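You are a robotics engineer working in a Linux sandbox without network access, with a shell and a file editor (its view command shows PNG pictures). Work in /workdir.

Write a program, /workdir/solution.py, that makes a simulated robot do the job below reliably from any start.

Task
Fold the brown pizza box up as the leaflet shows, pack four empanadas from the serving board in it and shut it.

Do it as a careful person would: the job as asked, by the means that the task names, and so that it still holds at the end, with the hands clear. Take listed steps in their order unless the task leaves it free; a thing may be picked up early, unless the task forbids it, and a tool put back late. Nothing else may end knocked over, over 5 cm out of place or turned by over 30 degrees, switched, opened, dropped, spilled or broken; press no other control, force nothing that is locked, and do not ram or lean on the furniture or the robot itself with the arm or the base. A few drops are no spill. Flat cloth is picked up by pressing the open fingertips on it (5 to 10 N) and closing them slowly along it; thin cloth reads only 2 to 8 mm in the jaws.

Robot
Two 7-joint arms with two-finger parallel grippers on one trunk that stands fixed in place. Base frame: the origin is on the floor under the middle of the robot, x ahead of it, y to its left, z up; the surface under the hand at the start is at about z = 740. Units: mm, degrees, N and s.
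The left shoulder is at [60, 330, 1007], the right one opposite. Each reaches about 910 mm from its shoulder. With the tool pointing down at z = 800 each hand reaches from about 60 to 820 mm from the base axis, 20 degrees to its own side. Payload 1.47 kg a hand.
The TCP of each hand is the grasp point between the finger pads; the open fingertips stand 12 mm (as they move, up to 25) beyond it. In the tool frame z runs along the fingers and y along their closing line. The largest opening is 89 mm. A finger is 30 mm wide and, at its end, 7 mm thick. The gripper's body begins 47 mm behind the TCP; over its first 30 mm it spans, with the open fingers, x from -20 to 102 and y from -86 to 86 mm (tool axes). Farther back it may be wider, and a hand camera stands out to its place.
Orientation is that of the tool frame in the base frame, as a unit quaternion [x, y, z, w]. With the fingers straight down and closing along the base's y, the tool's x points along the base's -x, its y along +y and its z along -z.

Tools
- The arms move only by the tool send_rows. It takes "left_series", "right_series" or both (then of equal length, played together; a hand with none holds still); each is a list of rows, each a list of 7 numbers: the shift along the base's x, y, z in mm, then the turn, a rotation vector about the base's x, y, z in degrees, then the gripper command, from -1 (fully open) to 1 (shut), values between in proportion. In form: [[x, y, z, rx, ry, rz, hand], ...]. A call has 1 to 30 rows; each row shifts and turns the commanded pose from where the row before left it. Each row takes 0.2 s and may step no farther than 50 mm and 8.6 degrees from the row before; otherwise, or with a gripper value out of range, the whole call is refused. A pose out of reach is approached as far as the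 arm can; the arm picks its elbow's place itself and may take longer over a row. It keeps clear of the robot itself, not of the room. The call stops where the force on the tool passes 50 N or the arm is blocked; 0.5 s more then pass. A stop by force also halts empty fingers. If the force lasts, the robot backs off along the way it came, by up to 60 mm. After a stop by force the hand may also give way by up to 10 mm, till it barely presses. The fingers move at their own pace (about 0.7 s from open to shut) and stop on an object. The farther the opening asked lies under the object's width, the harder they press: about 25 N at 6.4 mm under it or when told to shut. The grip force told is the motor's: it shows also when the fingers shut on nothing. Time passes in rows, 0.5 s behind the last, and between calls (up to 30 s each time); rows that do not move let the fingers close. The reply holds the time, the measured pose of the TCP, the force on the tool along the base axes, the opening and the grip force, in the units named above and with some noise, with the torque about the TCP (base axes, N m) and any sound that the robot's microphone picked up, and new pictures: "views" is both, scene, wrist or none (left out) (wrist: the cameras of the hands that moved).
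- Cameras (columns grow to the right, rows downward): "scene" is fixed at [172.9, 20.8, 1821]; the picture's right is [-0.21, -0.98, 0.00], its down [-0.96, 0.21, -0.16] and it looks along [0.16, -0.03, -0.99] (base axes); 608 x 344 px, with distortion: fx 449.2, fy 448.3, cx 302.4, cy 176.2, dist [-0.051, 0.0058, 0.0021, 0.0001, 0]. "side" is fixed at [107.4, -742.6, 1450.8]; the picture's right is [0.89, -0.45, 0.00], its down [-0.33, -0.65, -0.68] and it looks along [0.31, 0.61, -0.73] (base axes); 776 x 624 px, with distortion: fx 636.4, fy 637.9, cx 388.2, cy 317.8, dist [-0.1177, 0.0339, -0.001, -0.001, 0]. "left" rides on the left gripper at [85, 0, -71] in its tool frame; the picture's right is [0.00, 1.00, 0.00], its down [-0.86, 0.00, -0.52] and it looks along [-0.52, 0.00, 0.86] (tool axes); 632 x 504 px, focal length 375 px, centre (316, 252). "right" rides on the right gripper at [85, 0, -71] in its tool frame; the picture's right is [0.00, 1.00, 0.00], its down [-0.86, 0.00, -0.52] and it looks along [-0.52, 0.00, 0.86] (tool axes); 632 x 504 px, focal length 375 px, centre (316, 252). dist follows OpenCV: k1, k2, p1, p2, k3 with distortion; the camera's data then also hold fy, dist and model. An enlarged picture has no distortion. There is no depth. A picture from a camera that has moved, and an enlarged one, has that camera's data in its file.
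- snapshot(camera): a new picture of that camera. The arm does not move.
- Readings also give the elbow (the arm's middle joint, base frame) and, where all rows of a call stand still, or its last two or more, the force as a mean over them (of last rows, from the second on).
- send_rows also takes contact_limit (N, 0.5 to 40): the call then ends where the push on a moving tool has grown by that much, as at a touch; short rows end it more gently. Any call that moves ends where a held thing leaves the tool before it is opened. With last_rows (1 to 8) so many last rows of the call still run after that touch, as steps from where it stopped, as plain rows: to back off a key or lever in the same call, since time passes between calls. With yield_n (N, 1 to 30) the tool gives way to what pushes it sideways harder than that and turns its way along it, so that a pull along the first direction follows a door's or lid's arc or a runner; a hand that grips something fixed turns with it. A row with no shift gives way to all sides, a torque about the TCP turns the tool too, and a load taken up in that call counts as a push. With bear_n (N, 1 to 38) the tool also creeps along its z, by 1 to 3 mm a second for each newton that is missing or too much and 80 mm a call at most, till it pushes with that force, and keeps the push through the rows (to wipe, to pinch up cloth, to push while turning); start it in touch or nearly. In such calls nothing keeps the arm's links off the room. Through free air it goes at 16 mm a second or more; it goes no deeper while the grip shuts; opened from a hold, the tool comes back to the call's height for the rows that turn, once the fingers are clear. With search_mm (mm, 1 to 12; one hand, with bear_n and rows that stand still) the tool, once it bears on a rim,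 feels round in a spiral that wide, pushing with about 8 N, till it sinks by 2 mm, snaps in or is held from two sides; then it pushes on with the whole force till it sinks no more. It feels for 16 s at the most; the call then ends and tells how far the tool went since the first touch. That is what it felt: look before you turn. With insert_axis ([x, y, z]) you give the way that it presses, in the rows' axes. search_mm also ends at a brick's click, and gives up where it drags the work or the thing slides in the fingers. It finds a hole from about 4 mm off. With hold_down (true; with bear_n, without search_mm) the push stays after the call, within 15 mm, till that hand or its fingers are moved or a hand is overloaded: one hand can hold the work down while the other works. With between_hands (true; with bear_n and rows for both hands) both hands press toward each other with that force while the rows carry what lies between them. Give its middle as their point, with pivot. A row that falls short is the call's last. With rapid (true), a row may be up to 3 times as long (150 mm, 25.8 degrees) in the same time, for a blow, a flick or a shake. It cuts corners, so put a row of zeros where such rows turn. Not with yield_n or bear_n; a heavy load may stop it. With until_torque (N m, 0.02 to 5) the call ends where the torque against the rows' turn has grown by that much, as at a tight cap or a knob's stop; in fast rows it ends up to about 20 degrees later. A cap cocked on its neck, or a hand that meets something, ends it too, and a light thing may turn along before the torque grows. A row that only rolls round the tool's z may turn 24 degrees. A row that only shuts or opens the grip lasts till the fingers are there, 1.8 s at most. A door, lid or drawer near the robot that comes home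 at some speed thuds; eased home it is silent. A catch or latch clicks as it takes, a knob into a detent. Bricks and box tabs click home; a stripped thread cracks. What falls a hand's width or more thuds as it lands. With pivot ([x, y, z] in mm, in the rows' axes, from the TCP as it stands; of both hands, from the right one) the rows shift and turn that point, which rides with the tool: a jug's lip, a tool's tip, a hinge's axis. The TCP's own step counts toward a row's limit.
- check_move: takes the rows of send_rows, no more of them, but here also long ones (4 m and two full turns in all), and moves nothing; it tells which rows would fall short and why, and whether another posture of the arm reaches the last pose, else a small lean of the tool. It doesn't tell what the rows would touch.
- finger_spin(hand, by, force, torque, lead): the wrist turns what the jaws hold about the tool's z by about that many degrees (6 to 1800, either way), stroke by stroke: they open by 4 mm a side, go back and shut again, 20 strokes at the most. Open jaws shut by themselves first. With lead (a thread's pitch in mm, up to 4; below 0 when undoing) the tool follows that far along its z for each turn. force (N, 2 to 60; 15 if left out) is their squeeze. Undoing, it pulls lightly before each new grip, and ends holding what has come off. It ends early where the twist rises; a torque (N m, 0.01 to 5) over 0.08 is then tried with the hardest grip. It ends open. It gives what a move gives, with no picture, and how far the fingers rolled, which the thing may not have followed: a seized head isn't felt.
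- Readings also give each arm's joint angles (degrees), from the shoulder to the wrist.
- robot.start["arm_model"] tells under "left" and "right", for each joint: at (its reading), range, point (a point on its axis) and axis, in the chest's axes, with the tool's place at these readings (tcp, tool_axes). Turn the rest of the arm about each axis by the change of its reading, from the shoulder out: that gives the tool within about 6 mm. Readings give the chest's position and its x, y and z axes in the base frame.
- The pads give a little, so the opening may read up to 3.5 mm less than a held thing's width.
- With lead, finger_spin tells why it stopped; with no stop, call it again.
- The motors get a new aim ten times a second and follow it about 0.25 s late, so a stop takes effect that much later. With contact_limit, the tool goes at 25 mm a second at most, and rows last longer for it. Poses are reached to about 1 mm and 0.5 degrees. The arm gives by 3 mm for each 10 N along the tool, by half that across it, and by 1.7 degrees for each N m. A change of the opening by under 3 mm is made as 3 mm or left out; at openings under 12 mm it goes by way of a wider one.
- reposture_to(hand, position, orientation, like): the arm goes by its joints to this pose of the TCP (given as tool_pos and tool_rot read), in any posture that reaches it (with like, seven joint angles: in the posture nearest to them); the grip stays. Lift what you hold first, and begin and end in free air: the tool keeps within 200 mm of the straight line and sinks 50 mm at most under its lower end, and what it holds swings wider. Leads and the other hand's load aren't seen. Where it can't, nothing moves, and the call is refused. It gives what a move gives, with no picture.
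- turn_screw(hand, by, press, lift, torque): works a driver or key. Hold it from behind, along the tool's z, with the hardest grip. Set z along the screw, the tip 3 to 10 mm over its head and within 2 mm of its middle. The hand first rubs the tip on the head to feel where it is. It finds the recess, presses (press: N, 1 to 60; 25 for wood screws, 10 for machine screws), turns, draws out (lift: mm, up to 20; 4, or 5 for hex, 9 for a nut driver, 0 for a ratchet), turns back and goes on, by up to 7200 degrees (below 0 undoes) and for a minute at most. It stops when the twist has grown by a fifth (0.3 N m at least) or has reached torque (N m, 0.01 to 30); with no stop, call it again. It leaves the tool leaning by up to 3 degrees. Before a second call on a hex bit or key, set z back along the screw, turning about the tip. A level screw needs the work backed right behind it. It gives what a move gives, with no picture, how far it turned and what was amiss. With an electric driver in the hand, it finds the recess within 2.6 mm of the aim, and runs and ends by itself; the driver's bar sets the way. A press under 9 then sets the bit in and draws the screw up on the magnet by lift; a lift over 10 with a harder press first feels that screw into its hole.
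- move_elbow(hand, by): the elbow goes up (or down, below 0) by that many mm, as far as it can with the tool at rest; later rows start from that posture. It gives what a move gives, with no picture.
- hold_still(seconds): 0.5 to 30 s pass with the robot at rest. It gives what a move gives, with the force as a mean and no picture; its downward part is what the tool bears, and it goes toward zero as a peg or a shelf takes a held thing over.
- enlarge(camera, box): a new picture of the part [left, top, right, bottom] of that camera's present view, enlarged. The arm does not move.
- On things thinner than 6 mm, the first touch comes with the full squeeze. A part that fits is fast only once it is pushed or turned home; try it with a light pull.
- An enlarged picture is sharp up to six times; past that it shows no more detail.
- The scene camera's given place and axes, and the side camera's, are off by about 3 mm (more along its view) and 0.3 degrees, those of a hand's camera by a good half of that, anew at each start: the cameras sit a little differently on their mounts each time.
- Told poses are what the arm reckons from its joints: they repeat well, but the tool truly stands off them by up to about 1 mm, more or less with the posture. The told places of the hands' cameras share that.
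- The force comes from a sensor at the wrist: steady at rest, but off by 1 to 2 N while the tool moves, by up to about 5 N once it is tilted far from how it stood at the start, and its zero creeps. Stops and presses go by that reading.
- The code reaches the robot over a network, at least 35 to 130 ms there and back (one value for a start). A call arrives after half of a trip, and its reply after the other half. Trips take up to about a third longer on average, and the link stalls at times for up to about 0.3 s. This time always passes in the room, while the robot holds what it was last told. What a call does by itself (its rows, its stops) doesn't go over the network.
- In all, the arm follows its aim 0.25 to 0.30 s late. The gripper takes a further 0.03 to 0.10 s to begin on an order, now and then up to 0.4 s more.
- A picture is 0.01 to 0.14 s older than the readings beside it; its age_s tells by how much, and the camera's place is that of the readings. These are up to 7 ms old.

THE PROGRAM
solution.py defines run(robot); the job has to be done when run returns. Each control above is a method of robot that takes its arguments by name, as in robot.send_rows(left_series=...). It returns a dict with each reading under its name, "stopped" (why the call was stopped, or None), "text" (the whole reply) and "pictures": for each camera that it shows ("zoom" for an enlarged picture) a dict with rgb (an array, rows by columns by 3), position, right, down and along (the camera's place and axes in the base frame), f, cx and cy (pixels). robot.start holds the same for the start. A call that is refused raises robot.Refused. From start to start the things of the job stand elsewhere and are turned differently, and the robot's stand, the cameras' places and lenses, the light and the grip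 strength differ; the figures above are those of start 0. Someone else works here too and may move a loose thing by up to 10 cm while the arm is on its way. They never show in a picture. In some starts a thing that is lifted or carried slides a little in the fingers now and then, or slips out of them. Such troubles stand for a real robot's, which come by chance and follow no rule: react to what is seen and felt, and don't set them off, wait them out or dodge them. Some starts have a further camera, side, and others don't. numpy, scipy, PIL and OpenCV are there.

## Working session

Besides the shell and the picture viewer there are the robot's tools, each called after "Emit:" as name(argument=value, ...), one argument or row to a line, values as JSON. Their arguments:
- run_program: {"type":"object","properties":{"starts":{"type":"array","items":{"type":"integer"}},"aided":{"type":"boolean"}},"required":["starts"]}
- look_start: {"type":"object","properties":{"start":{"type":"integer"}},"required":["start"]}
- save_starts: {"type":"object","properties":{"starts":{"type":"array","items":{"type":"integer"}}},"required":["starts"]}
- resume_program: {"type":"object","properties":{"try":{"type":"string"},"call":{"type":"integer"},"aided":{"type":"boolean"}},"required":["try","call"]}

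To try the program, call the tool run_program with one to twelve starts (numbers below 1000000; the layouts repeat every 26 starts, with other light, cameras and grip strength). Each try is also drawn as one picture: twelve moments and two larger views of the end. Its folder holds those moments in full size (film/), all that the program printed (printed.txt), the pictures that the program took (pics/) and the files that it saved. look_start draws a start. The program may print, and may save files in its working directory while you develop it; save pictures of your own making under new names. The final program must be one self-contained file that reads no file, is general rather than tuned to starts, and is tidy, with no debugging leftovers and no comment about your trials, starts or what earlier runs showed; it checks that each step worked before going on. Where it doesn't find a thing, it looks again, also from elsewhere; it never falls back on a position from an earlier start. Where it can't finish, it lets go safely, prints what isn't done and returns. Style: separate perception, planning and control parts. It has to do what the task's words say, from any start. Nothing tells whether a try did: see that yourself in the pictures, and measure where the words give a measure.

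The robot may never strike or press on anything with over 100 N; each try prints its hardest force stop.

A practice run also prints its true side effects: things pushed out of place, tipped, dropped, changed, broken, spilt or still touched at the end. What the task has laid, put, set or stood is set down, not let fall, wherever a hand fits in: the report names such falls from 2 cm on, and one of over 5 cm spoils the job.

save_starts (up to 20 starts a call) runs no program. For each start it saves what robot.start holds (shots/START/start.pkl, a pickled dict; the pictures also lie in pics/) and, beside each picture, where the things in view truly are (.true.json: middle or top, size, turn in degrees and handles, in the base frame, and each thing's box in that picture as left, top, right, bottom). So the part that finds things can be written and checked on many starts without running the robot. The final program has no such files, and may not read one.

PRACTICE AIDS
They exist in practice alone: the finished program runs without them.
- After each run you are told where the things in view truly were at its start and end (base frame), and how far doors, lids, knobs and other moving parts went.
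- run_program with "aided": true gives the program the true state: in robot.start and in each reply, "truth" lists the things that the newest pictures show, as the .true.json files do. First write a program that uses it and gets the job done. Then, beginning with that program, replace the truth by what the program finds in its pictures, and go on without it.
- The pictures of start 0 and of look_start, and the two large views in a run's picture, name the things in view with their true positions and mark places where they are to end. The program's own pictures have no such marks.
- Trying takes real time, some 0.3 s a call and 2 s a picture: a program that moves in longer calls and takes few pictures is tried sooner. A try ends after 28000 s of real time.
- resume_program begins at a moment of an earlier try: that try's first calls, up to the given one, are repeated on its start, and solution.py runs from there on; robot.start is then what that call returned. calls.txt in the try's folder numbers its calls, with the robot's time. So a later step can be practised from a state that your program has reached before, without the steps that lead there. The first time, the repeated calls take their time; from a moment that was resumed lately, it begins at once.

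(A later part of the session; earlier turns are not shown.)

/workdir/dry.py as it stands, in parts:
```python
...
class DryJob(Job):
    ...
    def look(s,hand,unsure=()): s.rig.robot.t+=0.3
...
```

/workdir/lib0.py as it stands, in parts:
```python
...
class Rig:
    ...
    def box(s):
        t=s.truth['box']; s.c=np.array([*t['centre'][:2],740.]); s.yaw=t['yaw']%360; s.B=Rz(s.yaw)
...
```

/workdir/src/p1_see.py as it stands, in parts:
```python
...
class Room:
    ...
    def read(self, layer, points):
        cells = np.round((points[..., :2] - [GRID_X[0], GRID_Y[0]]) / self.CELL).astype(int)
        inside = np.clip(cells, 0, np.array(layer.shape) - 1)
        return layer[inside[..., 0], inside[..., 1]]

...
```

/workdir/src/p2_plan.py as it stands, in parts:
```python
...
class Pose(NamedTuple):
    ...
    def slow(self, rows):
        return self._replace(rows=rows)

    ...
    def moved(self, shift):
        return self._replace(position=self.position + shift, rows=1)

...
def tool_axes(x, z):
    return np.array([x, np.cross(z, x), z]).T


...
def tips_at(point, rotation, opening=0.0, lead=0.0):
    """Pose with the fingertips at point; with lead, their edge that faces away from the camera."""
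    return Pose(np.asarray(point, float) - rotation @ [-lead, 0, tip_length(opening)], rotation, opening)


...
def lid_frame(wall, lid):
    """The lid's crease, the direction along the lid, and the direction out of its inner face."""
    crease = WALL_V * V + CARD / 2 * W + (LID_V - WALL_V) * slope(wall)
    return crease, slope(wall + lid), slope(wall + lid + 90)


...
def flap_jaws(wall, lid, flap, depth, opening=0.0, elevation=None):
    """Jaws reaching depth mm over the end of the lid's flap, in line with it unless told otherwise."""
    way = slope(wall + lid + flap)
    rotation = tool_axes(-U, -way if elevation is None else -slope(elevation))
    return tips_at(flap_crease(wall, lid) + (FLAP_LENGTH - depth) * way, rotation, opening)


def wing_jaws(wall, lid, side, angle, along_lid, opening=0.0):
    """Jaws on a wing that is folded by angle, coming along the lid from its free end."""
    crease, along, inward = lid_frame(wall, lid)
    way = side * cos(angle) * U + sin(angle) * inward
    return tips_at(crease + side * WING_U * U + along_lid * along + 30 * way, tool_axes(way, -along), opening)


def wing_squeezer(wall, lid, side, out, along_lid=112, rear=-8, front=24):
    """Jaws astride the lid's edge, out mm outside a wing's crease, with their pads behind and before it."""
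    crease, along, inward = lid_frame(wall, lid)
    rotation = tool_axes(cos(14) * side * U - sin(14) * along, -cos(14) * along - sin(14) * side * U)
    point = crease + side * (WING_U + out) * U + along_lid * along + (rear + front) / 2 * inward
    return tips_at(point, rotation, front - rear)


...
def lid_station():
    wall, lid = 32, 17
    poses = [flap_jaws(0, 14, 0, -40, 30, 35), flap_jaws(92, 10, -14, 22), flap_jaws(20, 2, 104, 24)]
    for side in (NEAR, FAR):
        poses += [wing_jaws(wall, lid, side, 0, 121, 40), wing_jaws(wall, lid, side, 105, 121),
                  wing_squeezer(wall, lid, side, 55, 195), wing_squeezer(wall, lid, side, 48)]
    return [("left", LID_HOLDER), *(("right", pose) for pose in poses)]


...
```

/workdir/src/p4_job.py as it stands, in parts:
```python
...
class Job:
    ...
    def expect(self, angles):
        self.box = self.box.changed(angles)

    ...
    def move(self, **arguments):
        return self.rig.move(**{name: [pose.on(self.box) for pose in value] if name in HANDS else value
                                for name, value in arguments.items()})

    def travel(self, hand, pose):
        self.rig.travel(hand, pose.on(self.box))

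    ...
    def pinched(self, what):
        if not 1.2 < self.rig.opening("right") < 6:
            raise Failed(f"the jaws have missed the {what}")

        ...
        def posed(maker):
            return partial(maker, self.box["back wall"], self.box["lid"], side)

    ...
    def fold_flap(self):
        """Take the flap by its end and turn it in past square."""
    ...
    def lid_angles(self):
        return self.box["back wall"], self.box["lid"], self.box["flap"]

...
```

```bash
cd /workdir && sed -n 118,175p src/p0_head.py && sed -n 1,60p src/p1_see.py
```

```text
    for index, (_, _, _, outline) in enumerate(PANELS.values()):
        corners = np.array([(u, v, CARD / 2) for u, v in outline])
        for a, b in zip(corners, np.roll(corners, -1, 0)):
            count = max(1, int(np.linalg.norm(b - a) / spacing)) if spacing else 1
            for share in (np.arange(count) + 0.5) / count if spacing else [0]:
                found.append((index, a + share * (b - a), unit(b - a)))
    return tuple(np.array(column) for column in zip(*found))


CORNER_PANEL, CORNERS, _ = panel_points()
RIM_PANEL, RIM, RIM_WAY = panel_points(5.0)


class Box:
    """Where the box lies (x, y, yaw) and how far each crease is folded, all under their names."""

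    def __init__(self, values):
        self.values = {**dict.fromkeys(PANELS, 0.0), **values}
        self.origin = np.array([self["x"], self["y"], TABLE_Z])
        self.axes = turned(W, self["yaw"])

    def __getitem__(self, name):
        return self.values[name]

    def changed(self, values):
        return Box({**self.values, **values})

    def to_base(self, local):
        return self.origin + np.asarray(local, float) @ self.axes.T

    def to_local(self, point):
        return (np.asarray(point, float) - self.origin) @ self.axes

    def panel_poses(self):
        """Rotations and shifts that take each panel from the flat blank to the base frame."""
        poses = {None: (self.axes, self.origin)}
        for name, (parent, crease, out, _) in PANELS.items():
            rot, shift = poses[parent]
            if self[name]:
                fold, pivot = turned((out[1], -out[0], 0), self[name]), crease + W * CARD / 2
                rot, shift = rot @ fold, shift + rot @ (pivot - fold @ pivot)
            poses[name] = rot, shift
        return tuple(np.array([poses[name][k] for name in PANELS]) for k in (0, 1))

    def place(self, panel, flat):
        """Base-frame places of points of the flat blank, given the index of each one's panel."""
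        rots, shifts = self.panel_poses()
        return np.einsum("nij,...nj->...ni", rots[panel], flat) + shifts[panel]

    def faces(self, panel, flat):
        """As place, for the card's two faces."""
        return self.place(panel, np.array([flat - W * CARD / 2, flat + W * CARD / 2]))


# ----------------------------------------------------------------------------------------------
# Perception
# ----------------------------------------------------------------------------------------------

TABLE_TINT = np.array([-0.21, 0.18])


class View:
    """One picture, with its camera and its pixels sorted by colour relative to the blue table."""

    def __init__(self, camera, picture, mount=np.zeros(6), tint=TABLE_TINT):
        self.camera, self.picture = camera, picture
        self.mount = mount
        self.height, self.width = picture["rgb"].shape[:2]
        sharp = picture["rgb"].astype(np.float32) + 4
        soft = cv2.GaussianBlur(sharp, (0, 0), 1.1)
        chroma = np.log(soft[..., ::2] / soft[..., 1:2])
        level = soft.mean(2)
        for reach in (0.16, 0.08):
            blue = (np.linalg.norm(chroma - tint, axis=2) < reach) & (level > 40)
            if blue.mean() > 0.02:
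                tint = np.median(chroma[blue], 0)
        self.tint = tint
        lit = np.percentile(level[blue], 35) if blue.mean() > 0.02 else 90.0
        red, blu = np.moveaxis(chroma - tint, 2, 0)
        warmth, hue = (red - blu) / 0.78, red + blu
        self.table = (warmth < 0.33) & (np.abs(hue) < 0.16) & (level > 0.42 * lit)
        self.card = (warmth > 0.76) & (warmth < 1.5) & (np.abs(hue + 0.08) < 0.14) & (level > 0.4 * lit)
        self.wood = (warmth > 0.85) & (hue > 0.08)
        self.paper = (np.abs(warmth - 0.55) < 0.22) & (np.abs(hue) < 0.12) & (level > 1.15 * lit)
        self.pastry = np.clip((warmth - 1.12) / 0.2, 0, 1) * np.clip((level / lit - 0.3) / 0.6, 0, 1) * (hue < 0.08)
        self.brownness = sharp[..., 0] - sharp[..., 2] * math.exp(tint[0] - tint[1] + 0.4)
        self.evidence = cv2.resize(self.card.astype(np.float32) - self.table, None, fx=0.25, fy=0.25,
                                   interpolation=cv2.INTER_AREA)

    def pose(self, mount=None):
        """The camera's place and axes (as columns), corrected by how it sits on its mount."""
        mount = self.mount if mount is None else mount
        axes = np.array([self.picture[k] for k in ("right", "down", "along")], float).T
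        return self.picture["position"] + axes @ mount[:3], axes @ from_rotvec(mount[3:])

    def project(self, points, mount=None):
        """Pixel (column, row) of base-frame points."""
        position, axes = self.pose(mount)
        local = (points - position) @ axes
        x, y = np.moveaxis(local[..., :2] / np.maximum(local[..., 2:], 10.0), -1, 0)
        p = self.picture
        if "dist" in p:
            k1, k2, p1, p2, k3 = p["dist"]
            r2 = np.minimum(x * x + y * y, 1.2)
            gain = 1 + r2 * (k1 + r2 * (k2 + r2 * k3))
            x, y = (x * gain + 2 * p1 * x * y + p2 * (r2 + 2 * x * x),
                    y * gain + 2 * p2 * x * y + p1 * (r2 + 2 * y * y))
        return np.stack([p["cx"] + p["f"] * x, p["cy"] + p.get("fy", p["f"]) * y], -1) - 0.5

    def sample(self, layer, pixels):
        """A layer's values at pixels (rows by columns by 2); zero outside the picture."""
        return cv2.remap(np.asarray(layer, np.float32), pixels.astype(np.float32), None, cv2.INTER_LINEAR)

    def silhouette(self, box, scale=1.0):
```

```bash
cd /workdir && sed -n 312,400p src/p4_job.py
```

```text
            self.move(left=[front_jaws(-30, 70, 8), front_jaws(-30, 22, 6)], step=10)
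        raise Failed("the tabs don't click into their slots")

    def lock_front(self):
        """Pinch the inner wall upright at its foot, then press the wall's top down."""
        pinch = front_jaws(-18, 6, 2).opened(0)
        self.move(left=[front_jaws(-27, 22, 4).slow(3), front_jaws(-27, 6, 4).slow(6), pinch.slow(6)])
        for _ in range(3):
            pinch = pinch.moved(-4 * V)
            self.move(left=[pinch.slow(3)])
            if self.rig.opening("left") < 13:
                break
        self.move(left=[pinch.opened(20).slow(5), front_jaws(-14, 60, 7), front_jaws(-4, 60).slow(4)], step=15)
        self.move(left=[front_jaws(-4, 53), front_jaws(-4, 43).slow(12), front_jaws(-4, 70)], step=10)

    def pinched(self, what):
        if not 1.2 < self.rig.opening("right") < 6:
            raise Failed(f"the jaws have missed the {what}")

    def raise_back_wall(self):
        """Lift the lid's end off the table, take it by the flap and swing the back wall up."""
        self.hold("left", LID_HOLDER)
        length = FLAP_V + FLAP_LENGTH - LID_V
        if self.box["back wall"] + self.box["lid"] < 8:
            self.lift_edge("right", lid_pusher, V, "lid", length, push=10, top=36)
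            self.expect({"lid": 14})
            self.move(right=[lid_pusher(length + 7, length * sin(30)), lid_pusher(length + 7, 170)], step=12)
        self.travel("right", lid_pusher(length + 7, 200))
        self.look("right", ["lid"])
        wall, lid = self.box["back wall"], self.box["lid"]
        if wall + lid < 6.5:
            raise Failed("the lid fell back")
        jaws = partial(flap_jaws, opening=30, elevation=max(35, wall + lid))
        self.move(right=[jaws(wall, lid + 25, 0, -50), jaws(wall, lid + 5, 0, -40), jaws(wall, lid, 0, -15)])
        self.move(right=[jaws(wall, lid, 0, 24), jaws(wall + 2, max(lid, 20), 0, 24),
                         flap_jaws(wall + 2, max(lid, 20), 8, 24).slow(5)], step=10)
        self.pinched("flap")
        self.expect({"back wall": 32, "lid": 17})
        self.move(right=[flap_jaws(4 + 16 * s, 22 + 24 * s, 8 - 8 * s, 24) for s in np.linspace(0, 1, 9)]
                  + [flap_jaws(20 + 72 * s, 46 - 36 * s, -14 * s, 24 - 2 * s) for s in np.linspace(0.08, 1, 14)])
        self.move(right=[flap_jaws(92 - 42 * s, 10 + 15 * s, 14 * s - 14, 22 + 2 * s) for s in np.linspace(0.1, 1, 10)])
        self.move(right=[flap_jaws(46, 25, 0, 24, 40).slow(6), flap_jaws(44, 24, 0, -70, 40)], step=15)

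    def fold_wing(self, side):
        """Turn a wing in with the jaws, then squeeze it flat on the lid, so that it stays square."""
        name = wing_name(side)
        self.hold("left", LID_HOLDER)

        def posed(maker):
            return partial(maker, self.box["back wall"], self.box["lid"], side)

        self.travel("right", posed(wing_jaws)(0, 265, 40))
        self.move(right=[posed(wing_jaws)(0, 205, 40)])
        self.look("right")
        if self.box[name] < 40:
            jaws, start = posed(wing_jaws), max(0.0, self.box[name])
            self.move(right=[jaws(start, 205, 40), jaws(start, 121, 40), jaws(start, 121).slow(4)], step=20)
            self.pinched(name)
            self.expect({name: 53})
            self.move(right=[jaws(a, 121) for a in (*np.linspace(start + 7, 105, 14), *np.linspace(98, 58, 7))]
                      + [jaws(58, 121, 25).slow(4), jaws(58, 200, 25), jaws(0, 205, 40)], step=25)
            self.look("right")
        squeezer = posed(wing_squeezer)
        self.move(right=[squeezer(55, 195), squeezer(48)], step=20)
        self.expect({name: 90})
        self.move(right=[squeezer(13), squeezer(-10, rear=-5, front=25), squeezer(-10, rear=3, front=3).slow(4)], step=6)
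        self.move(right=[squeezer(-10, rear=-5).slow(6), squeezer(5, rear=-6).slow(3), squeezer(22).slow(6),
                         squeezer(48), squeezer(55, 265)])

    def fold_flap(self):
        """Take the flap by its end and turn it in past square."""
        self.hold("left", LID_HOLDER)
        self.travel("right", flap_jaws(*self.lid_angles(), -90, 40))
        self.look("right")
        wall, lid, flap = self.lid_angles()
        self.move(right=[flap_jaws(wall, lid, flap, -30, 40), flap_jaws(wall, lid, flap, 24, 40),
                         flap_jaws(wall, lid, flap, 24).slow(5)], step=15)
        self.pinched("flap")
        self.expect({"flap": 50, "back wall": 26})
        self.move(right=[flap_jaws(20, 2, a, 24) for a in np.linspace(flap + 12, 104, 13)]
                  + [flap_jaws(20 + (wall - 20) * s, 2 + (lid - 2) * s, 104 - 47 * s, 24)
                     for s in np.linspace(0.15, 1, 7)])
        self.move(right=[flap_jaws(wall, lid, 57, 24, 40).slow(5), flap_jaws(wall, lid, 57, -70, 40)], step=20)

    def lid_angles(self):
        return self.box["back wall"], self.box["lid"], self.box["flap"]

    # Packing
```

View /workdir/start0/pics/000_side.png

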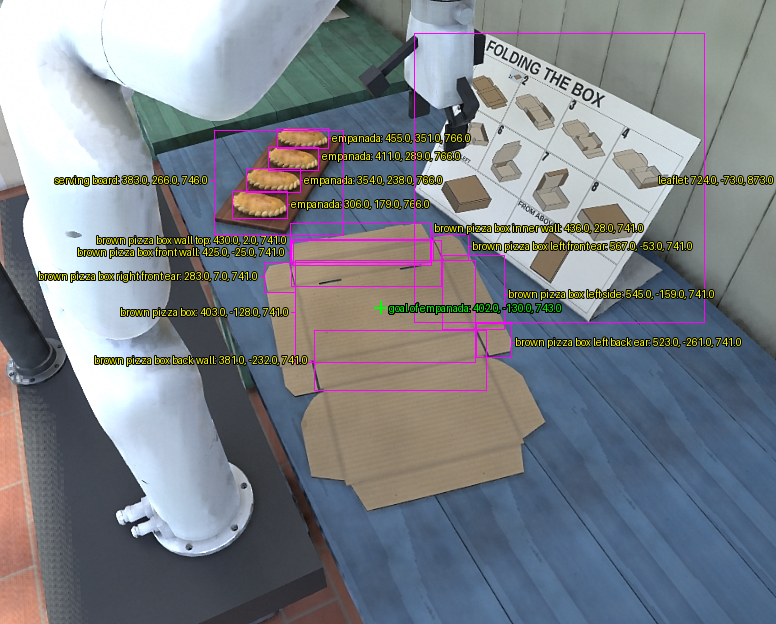

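```bash
cd /workdir
time python3 dry.py 15 3 12 25; ls runs | tail -5; cat lay.py
```

```text
15 foot 685 t=626 240 near s>(450,-160,196) lid>(360,-180,192) {'joint': (-48, "lid's near wing"), 'reach': (-22, "lid's far wing"), 'arms': (122, 'shutting box')} 
3 foot 602 t=708 274 far si>(360,-140,176) near s>(420,-110,188) back e>(410,-290,200) front>(380,-200,188) {'joint': (-49, "lid's near wing"), 'reach': (-30, "lid's far wing"), 'arms': (122, 'shutting box'), 'NOIK right': (0, "lid's far wing")} 
12 foot 752 t=658 254 far si>(460,-140,180) front>(470,-140,192) lid>(470,-100,180) {'joint': (-66, "lid's near wing"), 'reach': (-25, "lid's far wing"), 'arms': (120, 'near side up')} 
25 foot 565 t=732 282 far si>(330,-230,180) near s>(420,-230,176) [near side -22] back e>(390,-330,200) front>(330,-230,176) lid>(330,-230,188) {'joint': (-42, "lid's near wing"), 'reach': (-21, 'near side up'), 'arms': (122, 'shutting box')} 
031_start15
032_start15
033_start15
034_start15
035_start15
import json,glob,pickle,numpy as np,cv2
from rect import loadcam,project
def truth(i):
    T={}
    for f in glob.glob(f'shots/{i}/pics/*.true.json'):
        for t in json.load(open(f))['things']:
            if t['name']=='empanada':
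                T.setdefault('emp',{})[tuple(t['centre'])]=t
            else: T[t['name'].replace('brown pizza box','').strip() or 'box']=t
    return T
if __name__=='__main__':
  for i in range(26):
    T=truth(i); b=T['box']; s=T.get('serving board'); l=T.get('leaflet')
    c=np.array(b['centre'][:2])
    print(i,c,round(b['yaw']%360),'dL',round(np.linalg.norm(c-[60,330])),'dR',round(np.linalg.norm(c-[60,-330])),'board',s and (s['centre'][:2],round(s['yaw']%360)),'leaf',l and (l['centre'][:2],round(l['yaw']%360),l['size']),[k for k in T if not any(w in k for w in('ear','wall','side','lid','box','emp','board','leaflet'))])
real	0m29.443s
user	0m28.710s
sys	0m0.817s
```

```bash
cd /workdir && ls; cat e25.py; grep -n "def wing_pose" -A22 steps.py lib0.py e2*.py | head -80
```

```text
col.py
crop.py
dry.py
e1.py
e10.py
e11.py
e12.py
e13.py
e14.py
e15.py
e16.py
e17.py
e18.py
e19.py
e2.py
e20.py
e21.py
e22.py
e23.py
e24.py
e25.py
e26.py
e27.py
e28.py
e3.py
e4.py
e5.py
e6.py
e7.py
e8.py
e9.py
fitk.py
geo.py
kin.py
lay.py
lib0.py
mont.py
my
pics
rect.py
runs
shots
solution.py
src
start0
steps.py
steps_onehand.py
summ.py
t2.py
t3.py
t4.py
t_fit.py
top.py
def run(robot):
    g=Rig(robot); g.snap('scene','side'); g.box(); g.w['right']=0; g.w['left']=0
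    g.go(left=[(None,None,30,4),g.T(0,-78,90,down(180),30),g.T(0,-30,90,down(270),88.9)],right=[g.T(0,360,200,down(135)),g.T(0,380,150,down(180))])
    g.hold('left',0,-22,lean(270,270,12),30); g.snap('scene','side'); g.box()
    raise_lid(g); g.box(); print('CALL',g.calls)
    fold_wing(g,-1); g.box()
    H,a,m=lid_frame(g.now('back wall'),g.now('lid'))
    g.go(right=[g.T(*(H+240*a),frame(m,-a),40)])
    fold_wing(g,1)
```

```bash
cd /workdir && sed -n 1,200p runs/032_start15/log.txt | cut -c1-260 | tail -70
```

```text
[start bw=34.1 l=17.2 lf=None llw=None rlw=53.5] t=354.5 wall=375 | r p[ 256.1 -448.1  951. ] e[0. 0. 0.] F[ 0.4 -0.5  0.2] o37.6
[sweep bw=32.8 l=17.2 lf=-1.1 llw=None rlw=95.9] t=358.6 wall=388 | r p[136.1 200.6 140. ] e[0.5 0.4 0.4] F[3.3 0.8 0.3] o31.6
[sweep bw=33.2 l=16.8 lf=-1.1 llw=None rlw=132.9] t=360.8 wall=397 | r p[113.4 198.7 140.8] e[ 0.8  0.1 -0.1] F[ 3.5 -0.2  0.3] o30.0
[squeezed bw=34.6 l=16.9 lf=-1.1 llw=None rlw=172.0] t=362.2 wall=406 | r p[112.8 204.6 136.6] e[0.3 0.8 0.3] F[0.2 1.7 1. ] o6.4
[rest bw=33.2 l=16.7 lf=-1.1 llw=None rlw=91.1] t=369.0 wall=433 | r p[177.1 258.4 211.4] e[-0.5  0.1 -0.8] F[-0.4  0.3  0. ] o32.0
[sweep bw=32.8 l=16.7 lf=-1.1 llw=94.6 rlw=91.1] t=378.6 wall=464 | r p[-135.3  202.8  136.6] e[ 0.2 -0.5 -0.4] F[-2.5 -0.   0.2] o32.0
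[sweep bw=33.2 l=16.0 lf=-1.1 llw=130.8 rlw=91.1] t=380.3 wall=471 | r p[-113.2  200.7  138.4] e[-0.6 -1.1  0. ] F[-4.1  0.2  0.7] o29.2
[squeezed bw=34.5 l=16.0 lf=-1.1 llw=172.0 rlw=91.1] t=381.7 wall=480 | r p[-112.1  206.8  133.9] e[ 0.4 -0.2  0.3] F[-2.5  1.   1.3] o6.4
[rest bw=32.7 l=16.0 lf=-1.1 llw=91.4 rlw=91.1] t=387.9 wall=507 | r p[-176.2  262.4  208.4] e[ 1.3 -0.8  0.2] F[0.2 0.3 0.6] o31.6
CALL 15
[flap bw=10.4 l=15.7 lf=99.1 llw=91.4 rlw=91.0] t=398.7 wall=552 | r p[  0.6 244.  109.1] e[ 0.6 -1.   1.1] F[0.2 1.2 1. ] o3.2
[flap rest bw=26.4 l=17.0 lf=50.1 llw=91.4 rlw=91.0] t=404.2 wall=577 | r p[  1.1 193.1 243.8] e[ 1.1 -1.8  1.1] F[-0.1  0.7 -0.2] o40.0
CALL 20
STOP stopped in row 7 (left hand): the held thing left the tool; the commanded pose is now the measured one
[end bw=25.8 l=16.6 lf=50.0 llw=91.4 rlw=91.0] t=412.9 wall=601 | r p[  0.6 380.4 243.9] e[ 0.6  0.4 -0.1] F[-0.   0.7  0. ] o40.0
```

```bash
cd /workdir && grep -n "def fold_wing" -A22 steps.py lib0.py | head -60; grep -n "def squeeze_wing" -A22 steps.py | head -40; cat e26.py; grep -h "wing\|pinch\|rot" runs/031_start15/log.txt | cut -c1-200 | tail -20; tail -5 runs/031_start15/calls.txt | cut -c1-300
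```

```text
steps.py:110:def fold_wing(g,sg,top=105,tilt=12,al=112):
steps.py-111-    k=BACK[:5]; H,a,m=lid_frame(g.now('back wall'),g.now('lid'))
steps.py-112-    def T(t,al,wd,r=30):
steps.py-113-        d=sg*cs(t)*U+sn(t)*m
steps.py-114-        return g.T(*(H+sg*116.6*U+al*a+r*d),frame(d,-a),wd)
steps.py-115-    g.go(right=[T(0,205,40)]); g.go(right=[T(0,121,40),(*T(0,121,0),4)],step=20)
steps.py-116-    g.go(right=[T(t,121,0) for t in np.linspace(7,top,14)]); g.say('turned '+ang(g,*k),['right'])
steps.py-117-    g.go(right=[T(t,121,0) for t in np.linspace(top-7,top/2+5,7)]+[(*T(top/2+5,121,25),4),T(top/2+5,200,25),T(0,200,40,50)],step=25); look(g,'left it')
steps.py-118-    H,a,m=lid_frame(g.now('back wall'),g.now('lid'))
steps.py-119-    z=-(cs(tilt)*a+sn(tilt)*sg*U); X=cs(tilt)*sg*U-sn(tilt)*a
steps.py-120-    def S(x,al,lo,hi): return g.T(*(H+sg*(116.6+x)*U+al*a+m*(lo+hi)/2),frame(X,z),hi-lo)
steps.py-121-    g.go(right=[S(55,195,-14,24),S(48,al,-14,24)],step=20); g.go(right=[S(13,al,-14,24),(*S(13,al,-4,12),4)],step=8); g.say('sweep '+ang(g,*k),['right'])
steps.py-122-    g.go(right=[S(-7,al,-4,12)],step=5); g.say('sweep '+ang(g,*k),['right'])
steps.py-123-    g.go(right=[(*S(-7,al,3,3),4)]); look(g,'squeezed')
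steps.py-124-    g.go(right=[(*S(-7,al,-5,20),6),S(5,al,-6,22)],step=6); g.go(right=[S(22,al,-8,24)],step=3); g.go(right=[S(48,al,-14,24),S(55,205,-14,24)]); look(g,'rest')
steps.py-125-def raise_lid(g):
steps.py-126-    def Q(bw,ld,fl,depth,wd,e=None):
steps.py-127-        t=lid_pose(g,bw,ld,fl,depth,wd,cam=-1)
steps.py-128-        if e is None: return t
steps.py-129-        R=g.B@frame(-U,-np.array([0,cs(e),sn(e)])); return (t[0]+(t[1]-R)[:,2]*tip_len(wd),R,wd)
steps.py-130-    g.go(right=[Q(0,14,0,-40,30,35),Q(0,8,0,-15,30,35)]); g.go(right=[Q(0,8,0,24,30,35)],step=10)
steps.py-131-    g.go(right=[Q(2,15,0,24,30,33),(*Q(2,13,15,24,0),5)]); look(g,'pinched')
steps.py-132-    g.go(right=[Q(4+16*s,18+28*s,12-12*s,24,0) for s in np.linspace(0,1,9)]); g.say('lid '+ang(g,*BACK[:3]),['right'])
86:def squeeze_wing(g,sg,al=126):
87-    H,a,m=lid_frame(g.now('back wall'),g.now('lid')); k=BACK[:5]
88-    def S(x,al,lo,hi): return g.T(*(H+sg*(116.6+x)*U+al*a+m*(lo+hi)/2),frame(sg*U,-a),hi-lo)
89-    g.go(right=[S(50,200,-14,24),S(50,al,-14,24)],step=20); g.go(right=[S(13,al,-14,24),(*S(13,al,-4,12),4)],step=8); g.say('sweep '+ang(g,*k),['right'])
90-    g.go(right=[S(-19,al,-4,12)],step=6); g.say('sweep '+ang(g,*k),['right'])
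91-    g.go(right=[(*S(-19,al,3,3),4)]); look(g,'squeezed')
92-    g.go(right=[(*S(-19,al,-6,22),6),S(0,al,-8,24)],step=8); g.go(right=[S(25,al,-8,24)],step=3); g.go(right=[S(50,al,-14,24),S(50,215,-14,24)]); look(g,'rest')
93-def crease_flap(g,top=104):
94-    bw,ld,fl=g.now('back wall'),g.now('lid'),g.now('lid flap')
95-    Q=lambda *a:lid_pose(g,*a,cam=-1)
96-    g.go(right=[Q(bw,ld,fl,-30,40)]); g.go(right=[Q(bw,ld,fl,24,40),(*Q(bw,ld,fl,24,0),5)],step=15)
97-    g.go(right=[Q(20,2,f,24,0) for f in np.linspace(fl+12,top,13)]); look(g,'flap')
98-    g.go(right=[Q(20+(bw-20)*s,2+(ld-2)*s,top-(top/2-5)*s,24,0) for s in np.linspace(0.15,1,7)])
99-    g.go(right=[(*Q(bw,ld,top/2+5,24,40),5),Q(bw,ld,top/2+5,-40,40)],step=20); look(g,'flap rest')
100:def squeeze_wing(g,sg,al=112,tilt=28):
101-    H,a,m=lid_frame(g.now('back wall'),g.now('lid')); k=BACK[:5]
102-    z=-(cs(tilt)*a+sn(tilt)*sg*U); X=cs(tilt)*sg*U-sn(tilt)*a
103-    def S(x,al,lo,hi): return g.T(*(H+sg*(116.6+x)*U+al*a+m*(lo+hi)/2),frame(X,z),hi-lo)
104-    g.go(right=[S(60,200,-14,24),S(48,al,-14,24)],step=20); g.go(right=[S(11,al,-14,24),(*S(11,al,-4,12),4)],step=8); g.say('sweep '+ang(g,*k),['right'])
105-    g.go(right=[S(-21,al,-4,12)],step=6); g.say('sweep '+ang(g,*k),['right'])
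106-    g.go(right=[(*S(-21,al,3,3),4)]); look(g,'squeezed')
107-    g.go(right=[(*S(-21,al,-6,22),6),S(0,al,-8,24)],step=8); g.go(right=[S(25,al,-8,24)],step=3); g.go(right=[S(50,al,-14,24),S(60,215,-14,24)]); look(g,'rest')
108-def look(g,tag,hands=('right',),cams=('right','side')):
109-    g.snap(*cams); g.say(tag+' '+ang(g,*BACK[:5]),hands)
110-def fold_wing(g,sg,top=105,tilt=12,al=112):
111-    k=BACK[:5]; H,a,m=lid_frame(g.now('back wall'),g.now('lid'))
112-    def T(t,al,wd,r=30):
113-        d=sg*cs(t)*U+sn(t)*m
114-        return g.T(*(H+sg*116.6*U+al*a+r*d),frame(d,-a),wd)
115-    g.go(right=[T(0,205,40)]); g.go(right=[T(0,121,40),(*T(0,121,0),4)],step=20)
116-    g.go(right=[T(t,121,0) for t in np.linspace(7,top,14)]); g.say('turned '+ang(g,*k),['right'])
117-    g.go(right=[T(t,121,0) for t in np.linspace(top-7,top/2+5,7)]+[(*T(top/2+5,121,25),4),T(top/2+5,200,25),T(0,200,40,50)],step=25); look(g,'left it')
118-    H,a,m=lid_frame(g.now('back wall'),g.now('lid'))
119-    z=-(cs(tilt)*a+sn(tilt)*sg*U); X=cs(tilt)*sg*U-sn(tilt)*a
120-    def S(x,al,lo,hi): return g.T(*(H+sg*(116.6+x)*U+al*a+m*(lo+hi)/2),frame(X,z),hi-lo)
121-    g.go(right=[S(55,195,-14,24),S(48,al,-14,24)],step=20); g.go(right=[S(13,al,-14,24),(*S(13,al,-4,12),4)],step=8); g.say('sweep '+ang(g,*k),['right'])
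122-    g.go(right=[S(-7,al,-4,12)],step=5); g.say('sweep '+ang(g,*k),['right'])
--
136:def squeeze_wing(g,sg,tilt=14,al=112):
137-    k=BACK[:5]; H,a,m=lid_frame(g.now('back wall'),g.now('lid'))
def run(robot):
    g=Rig(robot); g.snap('scene'); look(g,'start'); g.box(); g.seed(lid=17.2,back_wall=34.1)
    squeeze_wing(g,1); g.box()
    H,a,m=lid_frame(g.now('back wall'),g.now('lid'))
    g.go(right=[g.T(*(H+240*a),frame(m,-a),40),g.T(*(H+220*a-160*U),frame(-U,-a),40)])
    squeeze_wing(g,-1); g.box(); print('CALL',g.calls)
    crease_flap(g); print('CALL',g.calls)
    g.sync('left'); g.go(left=[(g.pos['left']+[0,0,10],None,88.9,4),g.T(0,-25,100,down(270),88.9),g.T(0,-30,150,down(270),88.9)],right=[g.T(0,380,220,down(180),40)]); g.sync('left')
    g.go(left=[(np.array([400,120,930.]),down(40),88.9),(np.array([380,230,900.]),down(-30),88.9)])
    r=g.snap('scene','side','left'); look(g,'end')
[pinched bw=0.2 l=16.1 lf=12.1 llw=None rlw=None] t=270.1 wall=60 | r p[  0.2 312.   64.2] e[ 0.2 -0.5  1.2] F[-2.2 -0.   1. ] o3.2
205 350.7 s send_rows
206 352.6 s send_rows
207 354.2 s send_rows
208 354.3 s snapshot
209 354.5 s snapshot
```

```bash
cd /workdir && python3 - <<'EOF'
import re
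p=open('src/p2_plan.py').read()
old=p[p.index('def wing_jaws('):p.index('def wing_squeezer(')]
new='''def wing_jaws(wall, lid, side, angle, along_lid, opening=0.0):
    """Jaws on a wing that is folded by angle, coming along the lid from its free end.

    At the near wing the camera lies toward the lid, so the hand leans out to clear the flap.
    """
    crease, along, inward = lid_frame(wall, lid)
    way = side * cos(angle) * U + sin(angle) * inward
    rotation = tool_axes(way, -along) if side == FAR else \\
        tool_axes(sin(14) * along - cos(14) * way, -cos(14) * along - sin(14) * way)
    return tips_at(crease + side * WING_U * U + along_lid * along + 30 * way, rotation, opening)


'''
p=p.replace(old,new)
p=p.replace('''wing_jaws(wall, lid, side, 0, 121, 40), wing_jaws(wall, lid, side, 105, 121),
                  wing_squeezer(wall, lid, side, 55, 195), wing_squeezer(wall, lid, side, 48)]''','''wing_jaws(wall, lid, side, 0, 180, 40), wing_jaws(wall, lid, side, 105, 121),
                  wing_squeezer(wall, lid, side, 48, 180), wing_squeezer(wall, lid, side, 48)]''')
open('src/p2_plan.py','w').write(p)
j=open('src/p4_job.py').read()
old=j[j.index('        self.travel("right", posed(wing_jaws)(0, 265, 40))'):j.index('    def fold_flap(')]
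new='''        self.travel("right", flap_jaws(*self.lid_angles()[:2], 0, -70, 40))
        self.move(right=[posed(wing_jaws)(0, 200, 40).moved(-side * 10 * U)])
        self.look("right")
        if self.box[name] < 40:
            jaws, start = posed(wing_jaws), max(0.0, self.box[name])
            self.move(right=[jaws(start, 170, 40), jaws(start, 121, 40), jaws(start, 121).slow(4)], step=20)
            self.pinched(name)
            self.expect({name: 53})
            self.move(right=[jaws(a, 121) for a in (*np.linspace(start + 7, 105, 14), *np.linspace(98, 58, 7))]
                      + [jaws(58, 121, 25).slow(4), jaws(58, 200, 25)], step=25)
        else:
            self.move(right=[posed(wing_jaws)(58, 200, 25)])
        self.move(right=[posed(wing_squeezer)(35, 200), posed(wing_squeezer)(48, 175)])
        self.look("right")
        squeezer = posed(wing_squeezer)
        self.expect({name: 90})
        self.move(right=[squeezer(48)], step=20)
        self.move(right=[squeezer(13), squeezer(-10, rear=-5, front=25), squeezer(-10, rear=3, front=3).slow(4)], step=6)
        self.move(right=[squeezer(-10, rear=-5).slow(6), squeezer(5, rear=-6).slow(3), squeezer(22).slow(6),
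                         squeezer(48), squeezer(40, 190), squeezer(-50, 260)])

'''
j=j.replace(old,new)
open('src/p4_job.py','w').write(j)
EOF
(python3 dry.py $(seq 0 12) > my/d1.txt &  python3 dry.py $(seq 13 25) > my/d2.txt; wait); cat my/d1.txt my/d2.txt | cut -c1-330
```

```text
0 foot 605 t=673 260 far si>(370,-100,176) back e>(420,-80,188) front>(360,-120,200) {'joint': (6, 'back ears in'), 'arms': (120, 'near side up')} 
1 foot 665 t=662 255 near s>(450,-180,184) back e>(430,-210,200) lid>(390,-190,188) {'joint': (5, 'back ears in'), 'armsJ': (117, 'far side up'), 'arms': (122, 'shutting box')} 
2 foot 666 t=629 241 back e>(430,-100,188) lid>(370,-150,196) {'joint': (5, 'back ears in'), 'arms': (121, 'near side up')} 
3 foot 602 t=709 274 far si>(360,-140,176) near s>(420,-110,188) back e>(410,-290,200) front>(380,-200,188) {'joint': (5, 'back ears in'), 'arms': (122, 'shutting box')} 
4 foot 708 t=661 254 far si>(440,-170,200) front>(390,-220,184) packin>(380,-200,188) {'joint': (-3, 'near side up'), 'armsJ': (90, 'far side up'), 'arms': (122, 'shutting box')} 
5 foot 727 t=605 232 far si>(450,-110,184) {'joint': (7, 'back ears in'), 'arms': (122, 'shutting box')} 
6 foot 658 t=676 260 far si>(390,-160,176) back e>(420,-300,196) front>(380,-200,188) {'joint': (3, 'near side up'), 'arms': (122, 'shutting box')} 
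7 foot 642 t=634 241 far si>(370,-50,176) lid>(330,-170,196) {'joint': (5, 'back ears in'), 'arms': (117, 'near side up')} 
8 foot 703 t=629 241 near s>(460,-180,192) lid>(390,-190,188) {'joint': (3, 'near side up'), 'arms': (122, 'shutting box')} 
9 foot 687 t=626 240 back e>(450,-150,188) lid>(390,-190,188) {'joint': (3, 'near side up'), 'armsJ': (113, 'far side up'), 'arms': (122, 'shutting box')} 
10 foot 640 t=731 282 far si>(370,-220,184) near s>(450,-200,180) back e>(400,-310,200) front>(390,-230,184) packin>(380,-200,188) {'joint': (5, 'back ears in'), 'reach': (-14, 'near side up'), 'arms': (122, 'shutting box')} 
11 foot 656 t=673 260 far si>(380,-200,188) near s>(460,-190,188) front>(380,-200,188) {'joint': (5, 'back ears in'), 'armsJ': (122, 'far side up'), 'arms': (122, 'shutting box')} 
12 foot 752 t=658 253 far si>(460,-140,180) front>(460,-140,184) lid>(470,-110,180) {'joint': (7, 'back ears in'), 'arms': (120, 'near side up')} 
13 foot 618 t=664 255 far si>(410,-160,176) back e>(440,-170,200) lid>(380,-170,192) {'joint': (6, 'near side up'), 'arms': (121, 'near side up')} 
14 foot 740 t=625 240 far si>(450,-140,184) lid>(470,-110,180) {'joint': (5, 'back ears in'), 'arms': (122, 'shutting box')} 
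15 foot 685 t=628 240 near s>(450,-160,196) lid>(390,-190,188) {'joint': (2, 'near side up'), 'arms': (122, 'shutting box')} 
16 foot 686 t=671 259 far si>(430,-160,184) back e>(460,-140,180) front>(390,-190,188) {'joint': (6, 'near side up'), 'arms': (122, 'shutting box')} 
17 foot 698 t=606 232 far si>(420,-60,192) {'armsJ': (103, 'far side up'), 'arms': (122, 'shutting box')} 
18 foot 765 t=605 232 far si>(450,-120,184) {'joint': (3, 'slide far side'), 'arms': (122, 'shutting box')} 
19 foot 751 t=628 241 near s>(460,-190,200) lid>(470,-120,180) {'joint': (-3, 'near side up'), 'reach': (-17, 'packing four empanadas'), 'arms': (122, 'shutting box')} 
20 foot 657 t=712 274 far si>(370,-160,176) near s>(450,-170,180) back e>(390,-330,200) front>(380,-200,188) {'joint': (4, 'front ears in'), 'arms': (122, 'shutting box')} 
21 foot 693 t=629 240 back e>(450,-110,180) lid>(370,-150,196) {'arms': (117, 'near side up')} 
22 foot 709 t=629 241 back e>(440,-210,200) lid>(390,-190,188) {'joint': (5, 'near side up'), 'arms': (122, 'shutting box')} 
23 foot 706 t=629 241 near s>(470,-210,200) lid>(390,-190,188) {'joint': (1, 'near side up'), 'reach': (-14, 'near side up'), 'arms': (122, 'shutting box')} 
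24 foot 846 t=651 249 far si>(510,-150,200) lid>(490,-130,176) packin>(500,-90,176) {'joint': (-4, 'near side up'), 'reach': (-12, 'slide far side'), 'armsJ': (88, 'far side up'), 'arms': (109, 'far side up')} 
25 foot 565 t=733 282 far si>(330,-230,180) near s>(420,-230,176) [near side -22] back e>(390,-330,200) front>(330,-230,176) lid>(330,-230,188) {'joint': (-1, 'near side up'), 'reach': (-21, 'near side up'), 'arms': (122, 'shutting box')} 
```

```bash
cd /workdir && grep -n "arm_model" *.py | cut -c1-220; sed -n 1,60p lib0.py | cut -c1-220; head -c 1500 runs/035_start15/calls.txt; ls runs/035_start15 runs/035_start15/pics | head -40
```

```text
kin.py:5:        m=start['arm_model'][h]; C=np.array(start['chest axes']).T; o=np.array(start['chest position'])
lib0.py:25:        m=start['arm_model'][h]; C=np.array(start['chest axes']).T; o=np.array(start['chest position'])
solution.py:25:        m=start['arm_model'][h]; C=np.array(start['chest axes']).T; o=np.array(start['chest position'])
import json, math, time
import numpy as np, cv2
from scipy.spatial.transform import Rotation as Rot

def rotv(v): return Rot.from_rotvec(np.radians(v)).as_matrix()
def rvec(R): return np.degrees(Rot.from_matrix(R).as_rotvec())
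def unit(v): v=np.asarray(v,float); return v/np.linalg.norm(v)
def Rz(a): return rotv([0,0,a])
def tip_len(w): return 59.1+55*math.sqrt(1-((w/2-9)/55)**2)+61-150
def grip_cmd(w): return float(np.clip(1-2*w/88.9,-1,1))
def down(phi):
    c,s=math.cos(math.radians(phi)),math.sin(math.radians(phi))
    return np.array([[c,s,0],[s,-c,0],[0,0,-1.]])

np.set_printoptions(suppress=True,linewidth=200)
def print(*a):
    with open('log.txt','a') as f: f.write(' '.join(str(x) for x in a)+'\n')
def lean(phi,toward,deg):
    '''tool pointing down, camera to azimuth phi, its body leaning to azimuth toward'''
    t=math.radians(toward)
    return rotv(np.array([-math.sin(t),math.cos(t),0])*deg)@down(phi)
T0=time.time()
class Arm:
    def __init__(s,start,h):
        m=start['arm_model'][h]; C=np.array(start['chest axes']).T; o=np.array(start['chest position'])
        s.at=np.radians(m['at']); s.lo,s.hi=np.radians(m['range']).T
        s.pt=np.array(m['point'])@C.T+o; s.ax=np.array(m['axis'])@C.T; s.ax/=np.linalg.norm(s.ax,axis=1)[:,None]
        s.tcp=C@m['tcp']+o; s.R=C@np.array(m['tool_axes']).T
    def fk(s,q):
        R=np.eye(3); t=np.zeros(3); P=[];A=[]
        for p,a,d in zip(s.pt,s.ax,q-s.at):
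            P.append(R@p+t); A.append(R@a)
            K=np.array([[0,-a[2],a[1]],[a[2],0,-a[0]],[-a[1],a[0],0]]); Q=np.eye(3)+math.sin(d)*K+(1-math.cos(d))*K@K
            t=t+R@(p-Q@p); R=R@Q
        p=R@s.tcp+t; P=np.array(P); A=np.array(A)
        return p,R@s.R,P,np.vstack([np.cross(A,p-P).T,A.T])
    def ik(s,p,R,seed=None):
        """elbow-up posture (third joint at 0); returns q (rad) or None"""
        if seed is None:
            d=p-R[:,2]*200-s.pt[0]; az=math.atan2(d[1],d[0])*s.ax[0][2]
            q=np.array([az,0.3,0,1.9,0,0.9,0]); Q=s.fk(q)[1]; x=Q.T@R[:,0]; q[6]=math.atan2(x[1],x[0])*np.sign(s.ax[6]@s.R[:,2])
        else: q=np.array(seed,float)
        k=[0,1,3,4,5,6]
        for _ in range(40):
            P,Q,_,J=s.fk(q); e=np.r_[(p-P)/300,Rot.from_matrix(R@Q.T).as_rotvec()]
            if np.abs(e).max()<2e-3:
                q[6]=(q[6]+math.pi)%(2*math.pi)-math.pi; return q
            J=J[:,k]; J[:3]/=300; d=J.T@np.linalg.solve(J@J.T+1e-3*np.eye(6),e); q[k]+=d*min(1,0.5/np.abs(d).max())
class Rig:
    def __init__(s,robot):
        s.robot=robot; s.plan={}; s.calls=0; s.r=robot.start; s.pos={}; s.rot={}; s.w={}; s.truth={}
        for h in ('left','right'):
            s.sync(h); s.w[h]=s.r[h+'_opening']
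        s.c=np.zeros(3); s.B=np.eye(3); s.note(robot.start)
    def note(s,r):
        for t in r.get('truth',[]) or []:
            s.truth[t['name'].replace('brown pizza box','').strip() or 'box']=t
    def sync(s,h):
        s.pos[h]=np.array(s.r[h+'_tool_pos'],float); s.rot[h]=Rot.from_quat(s.r[h+'_tool_rot']).as_matrix()
    def rows(s,h,way,step=40,turn=8):
1 2.8 s send_rows
2 3.0 s snapshot
3 3.1 s snapshot
4 5.2 s send_rows
5 6.6 s send_rows
6 9.0 s send_rows
7 10.7 s send_rows
8 13.7 s send_rows
9 15.1 s send_rows
10 18.4 s send_rows
11 19.4 s send_rows
12 20.4 s send_rows
13 23.7 s send_rows
14 29.6 s send_rows
15 30.8 s send_rows
16 35.7 s send_rows
17 40.2 s send_rows
18 42.0 s send_rows
19 42.1 s snapshot
20 47.6 s send_rows
21 48.7 s send_rows
22 50.7 s send_rows
23 53.1 s send_rows
24 54.8 s send_rows
25 57.8 s send_rows
26 59.2 s send_rows
27 62.5 s send_rows
28 63.5 s send_rows
29 64.6 s send_rows
30 65.4 s send_rows
31 66.5 s send_rows
32 69.7 s send_rows
33 75.0 s send_rows
34 79.8 s send_rows
35 83.5 s send_rows
36 85.5 s send_rows
37 88.5 s send_rows
38 88.7 s snapshot
39 88.8 s snapshot
40 95.1 s send_rows
41 96.2 s send_rows
42 97.4 s send_rows
43 99.8 s send_rows
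44 101.5 s send_rows
45 101.6 s snapshot
46 104.7 s send_rows
47 106.0 s send_rows
48 110.4 s send_rows
49 113.5 s send_rows
50 113.6 s snapshot
51 118.4 s send_rows
52 119.8 s send_rows
53 124.0 s send_rows
54 126.9 s send_rows
55 130.7 s send_rows
56 130.9 s snapshot
57 131.1 s snapshot
58 132.6 s send_rows
59 135.8 s send_rows
60 136.8 s send_rows
61 137.7 s send_rows
62 138.5 s send_rows
63 141.8 s send_rows
64 142.9 s send_rows
65 144.0 s send_rows
66 147.2 s send_rows
67 148.5 s send_rows
68 149.4 s send_rows
69 150.2 s send_rows
70 153.5 s send_rows
71 155.1 s send_rows
72 158.6 s send_rows
73 161.8 s send_rows
74 161.9 s snapshot
75 162.1 s snaruns/035_start15:
calls.txt
data.jsonl
film
film.png
log.txt
pics
printed.txt
solution.py

runs/035_start15/pics:
374_side.json
374_side.png
375_scene.json
375_scene.png
376_side.json
376_side.png
383_left.json
383_left.png
385_left.json
385_left.png
387_side.json
387_side.png
388_left.json
388_left.png
391_left.json
391_left.png
393_left.json
393_left.png
395_side.json
395_side.png
396_left.json
396_left.png
400_left.json
400_left.png
402_scene.json
402_scene.png
403_side.json
403_side.png
404_left.json
```

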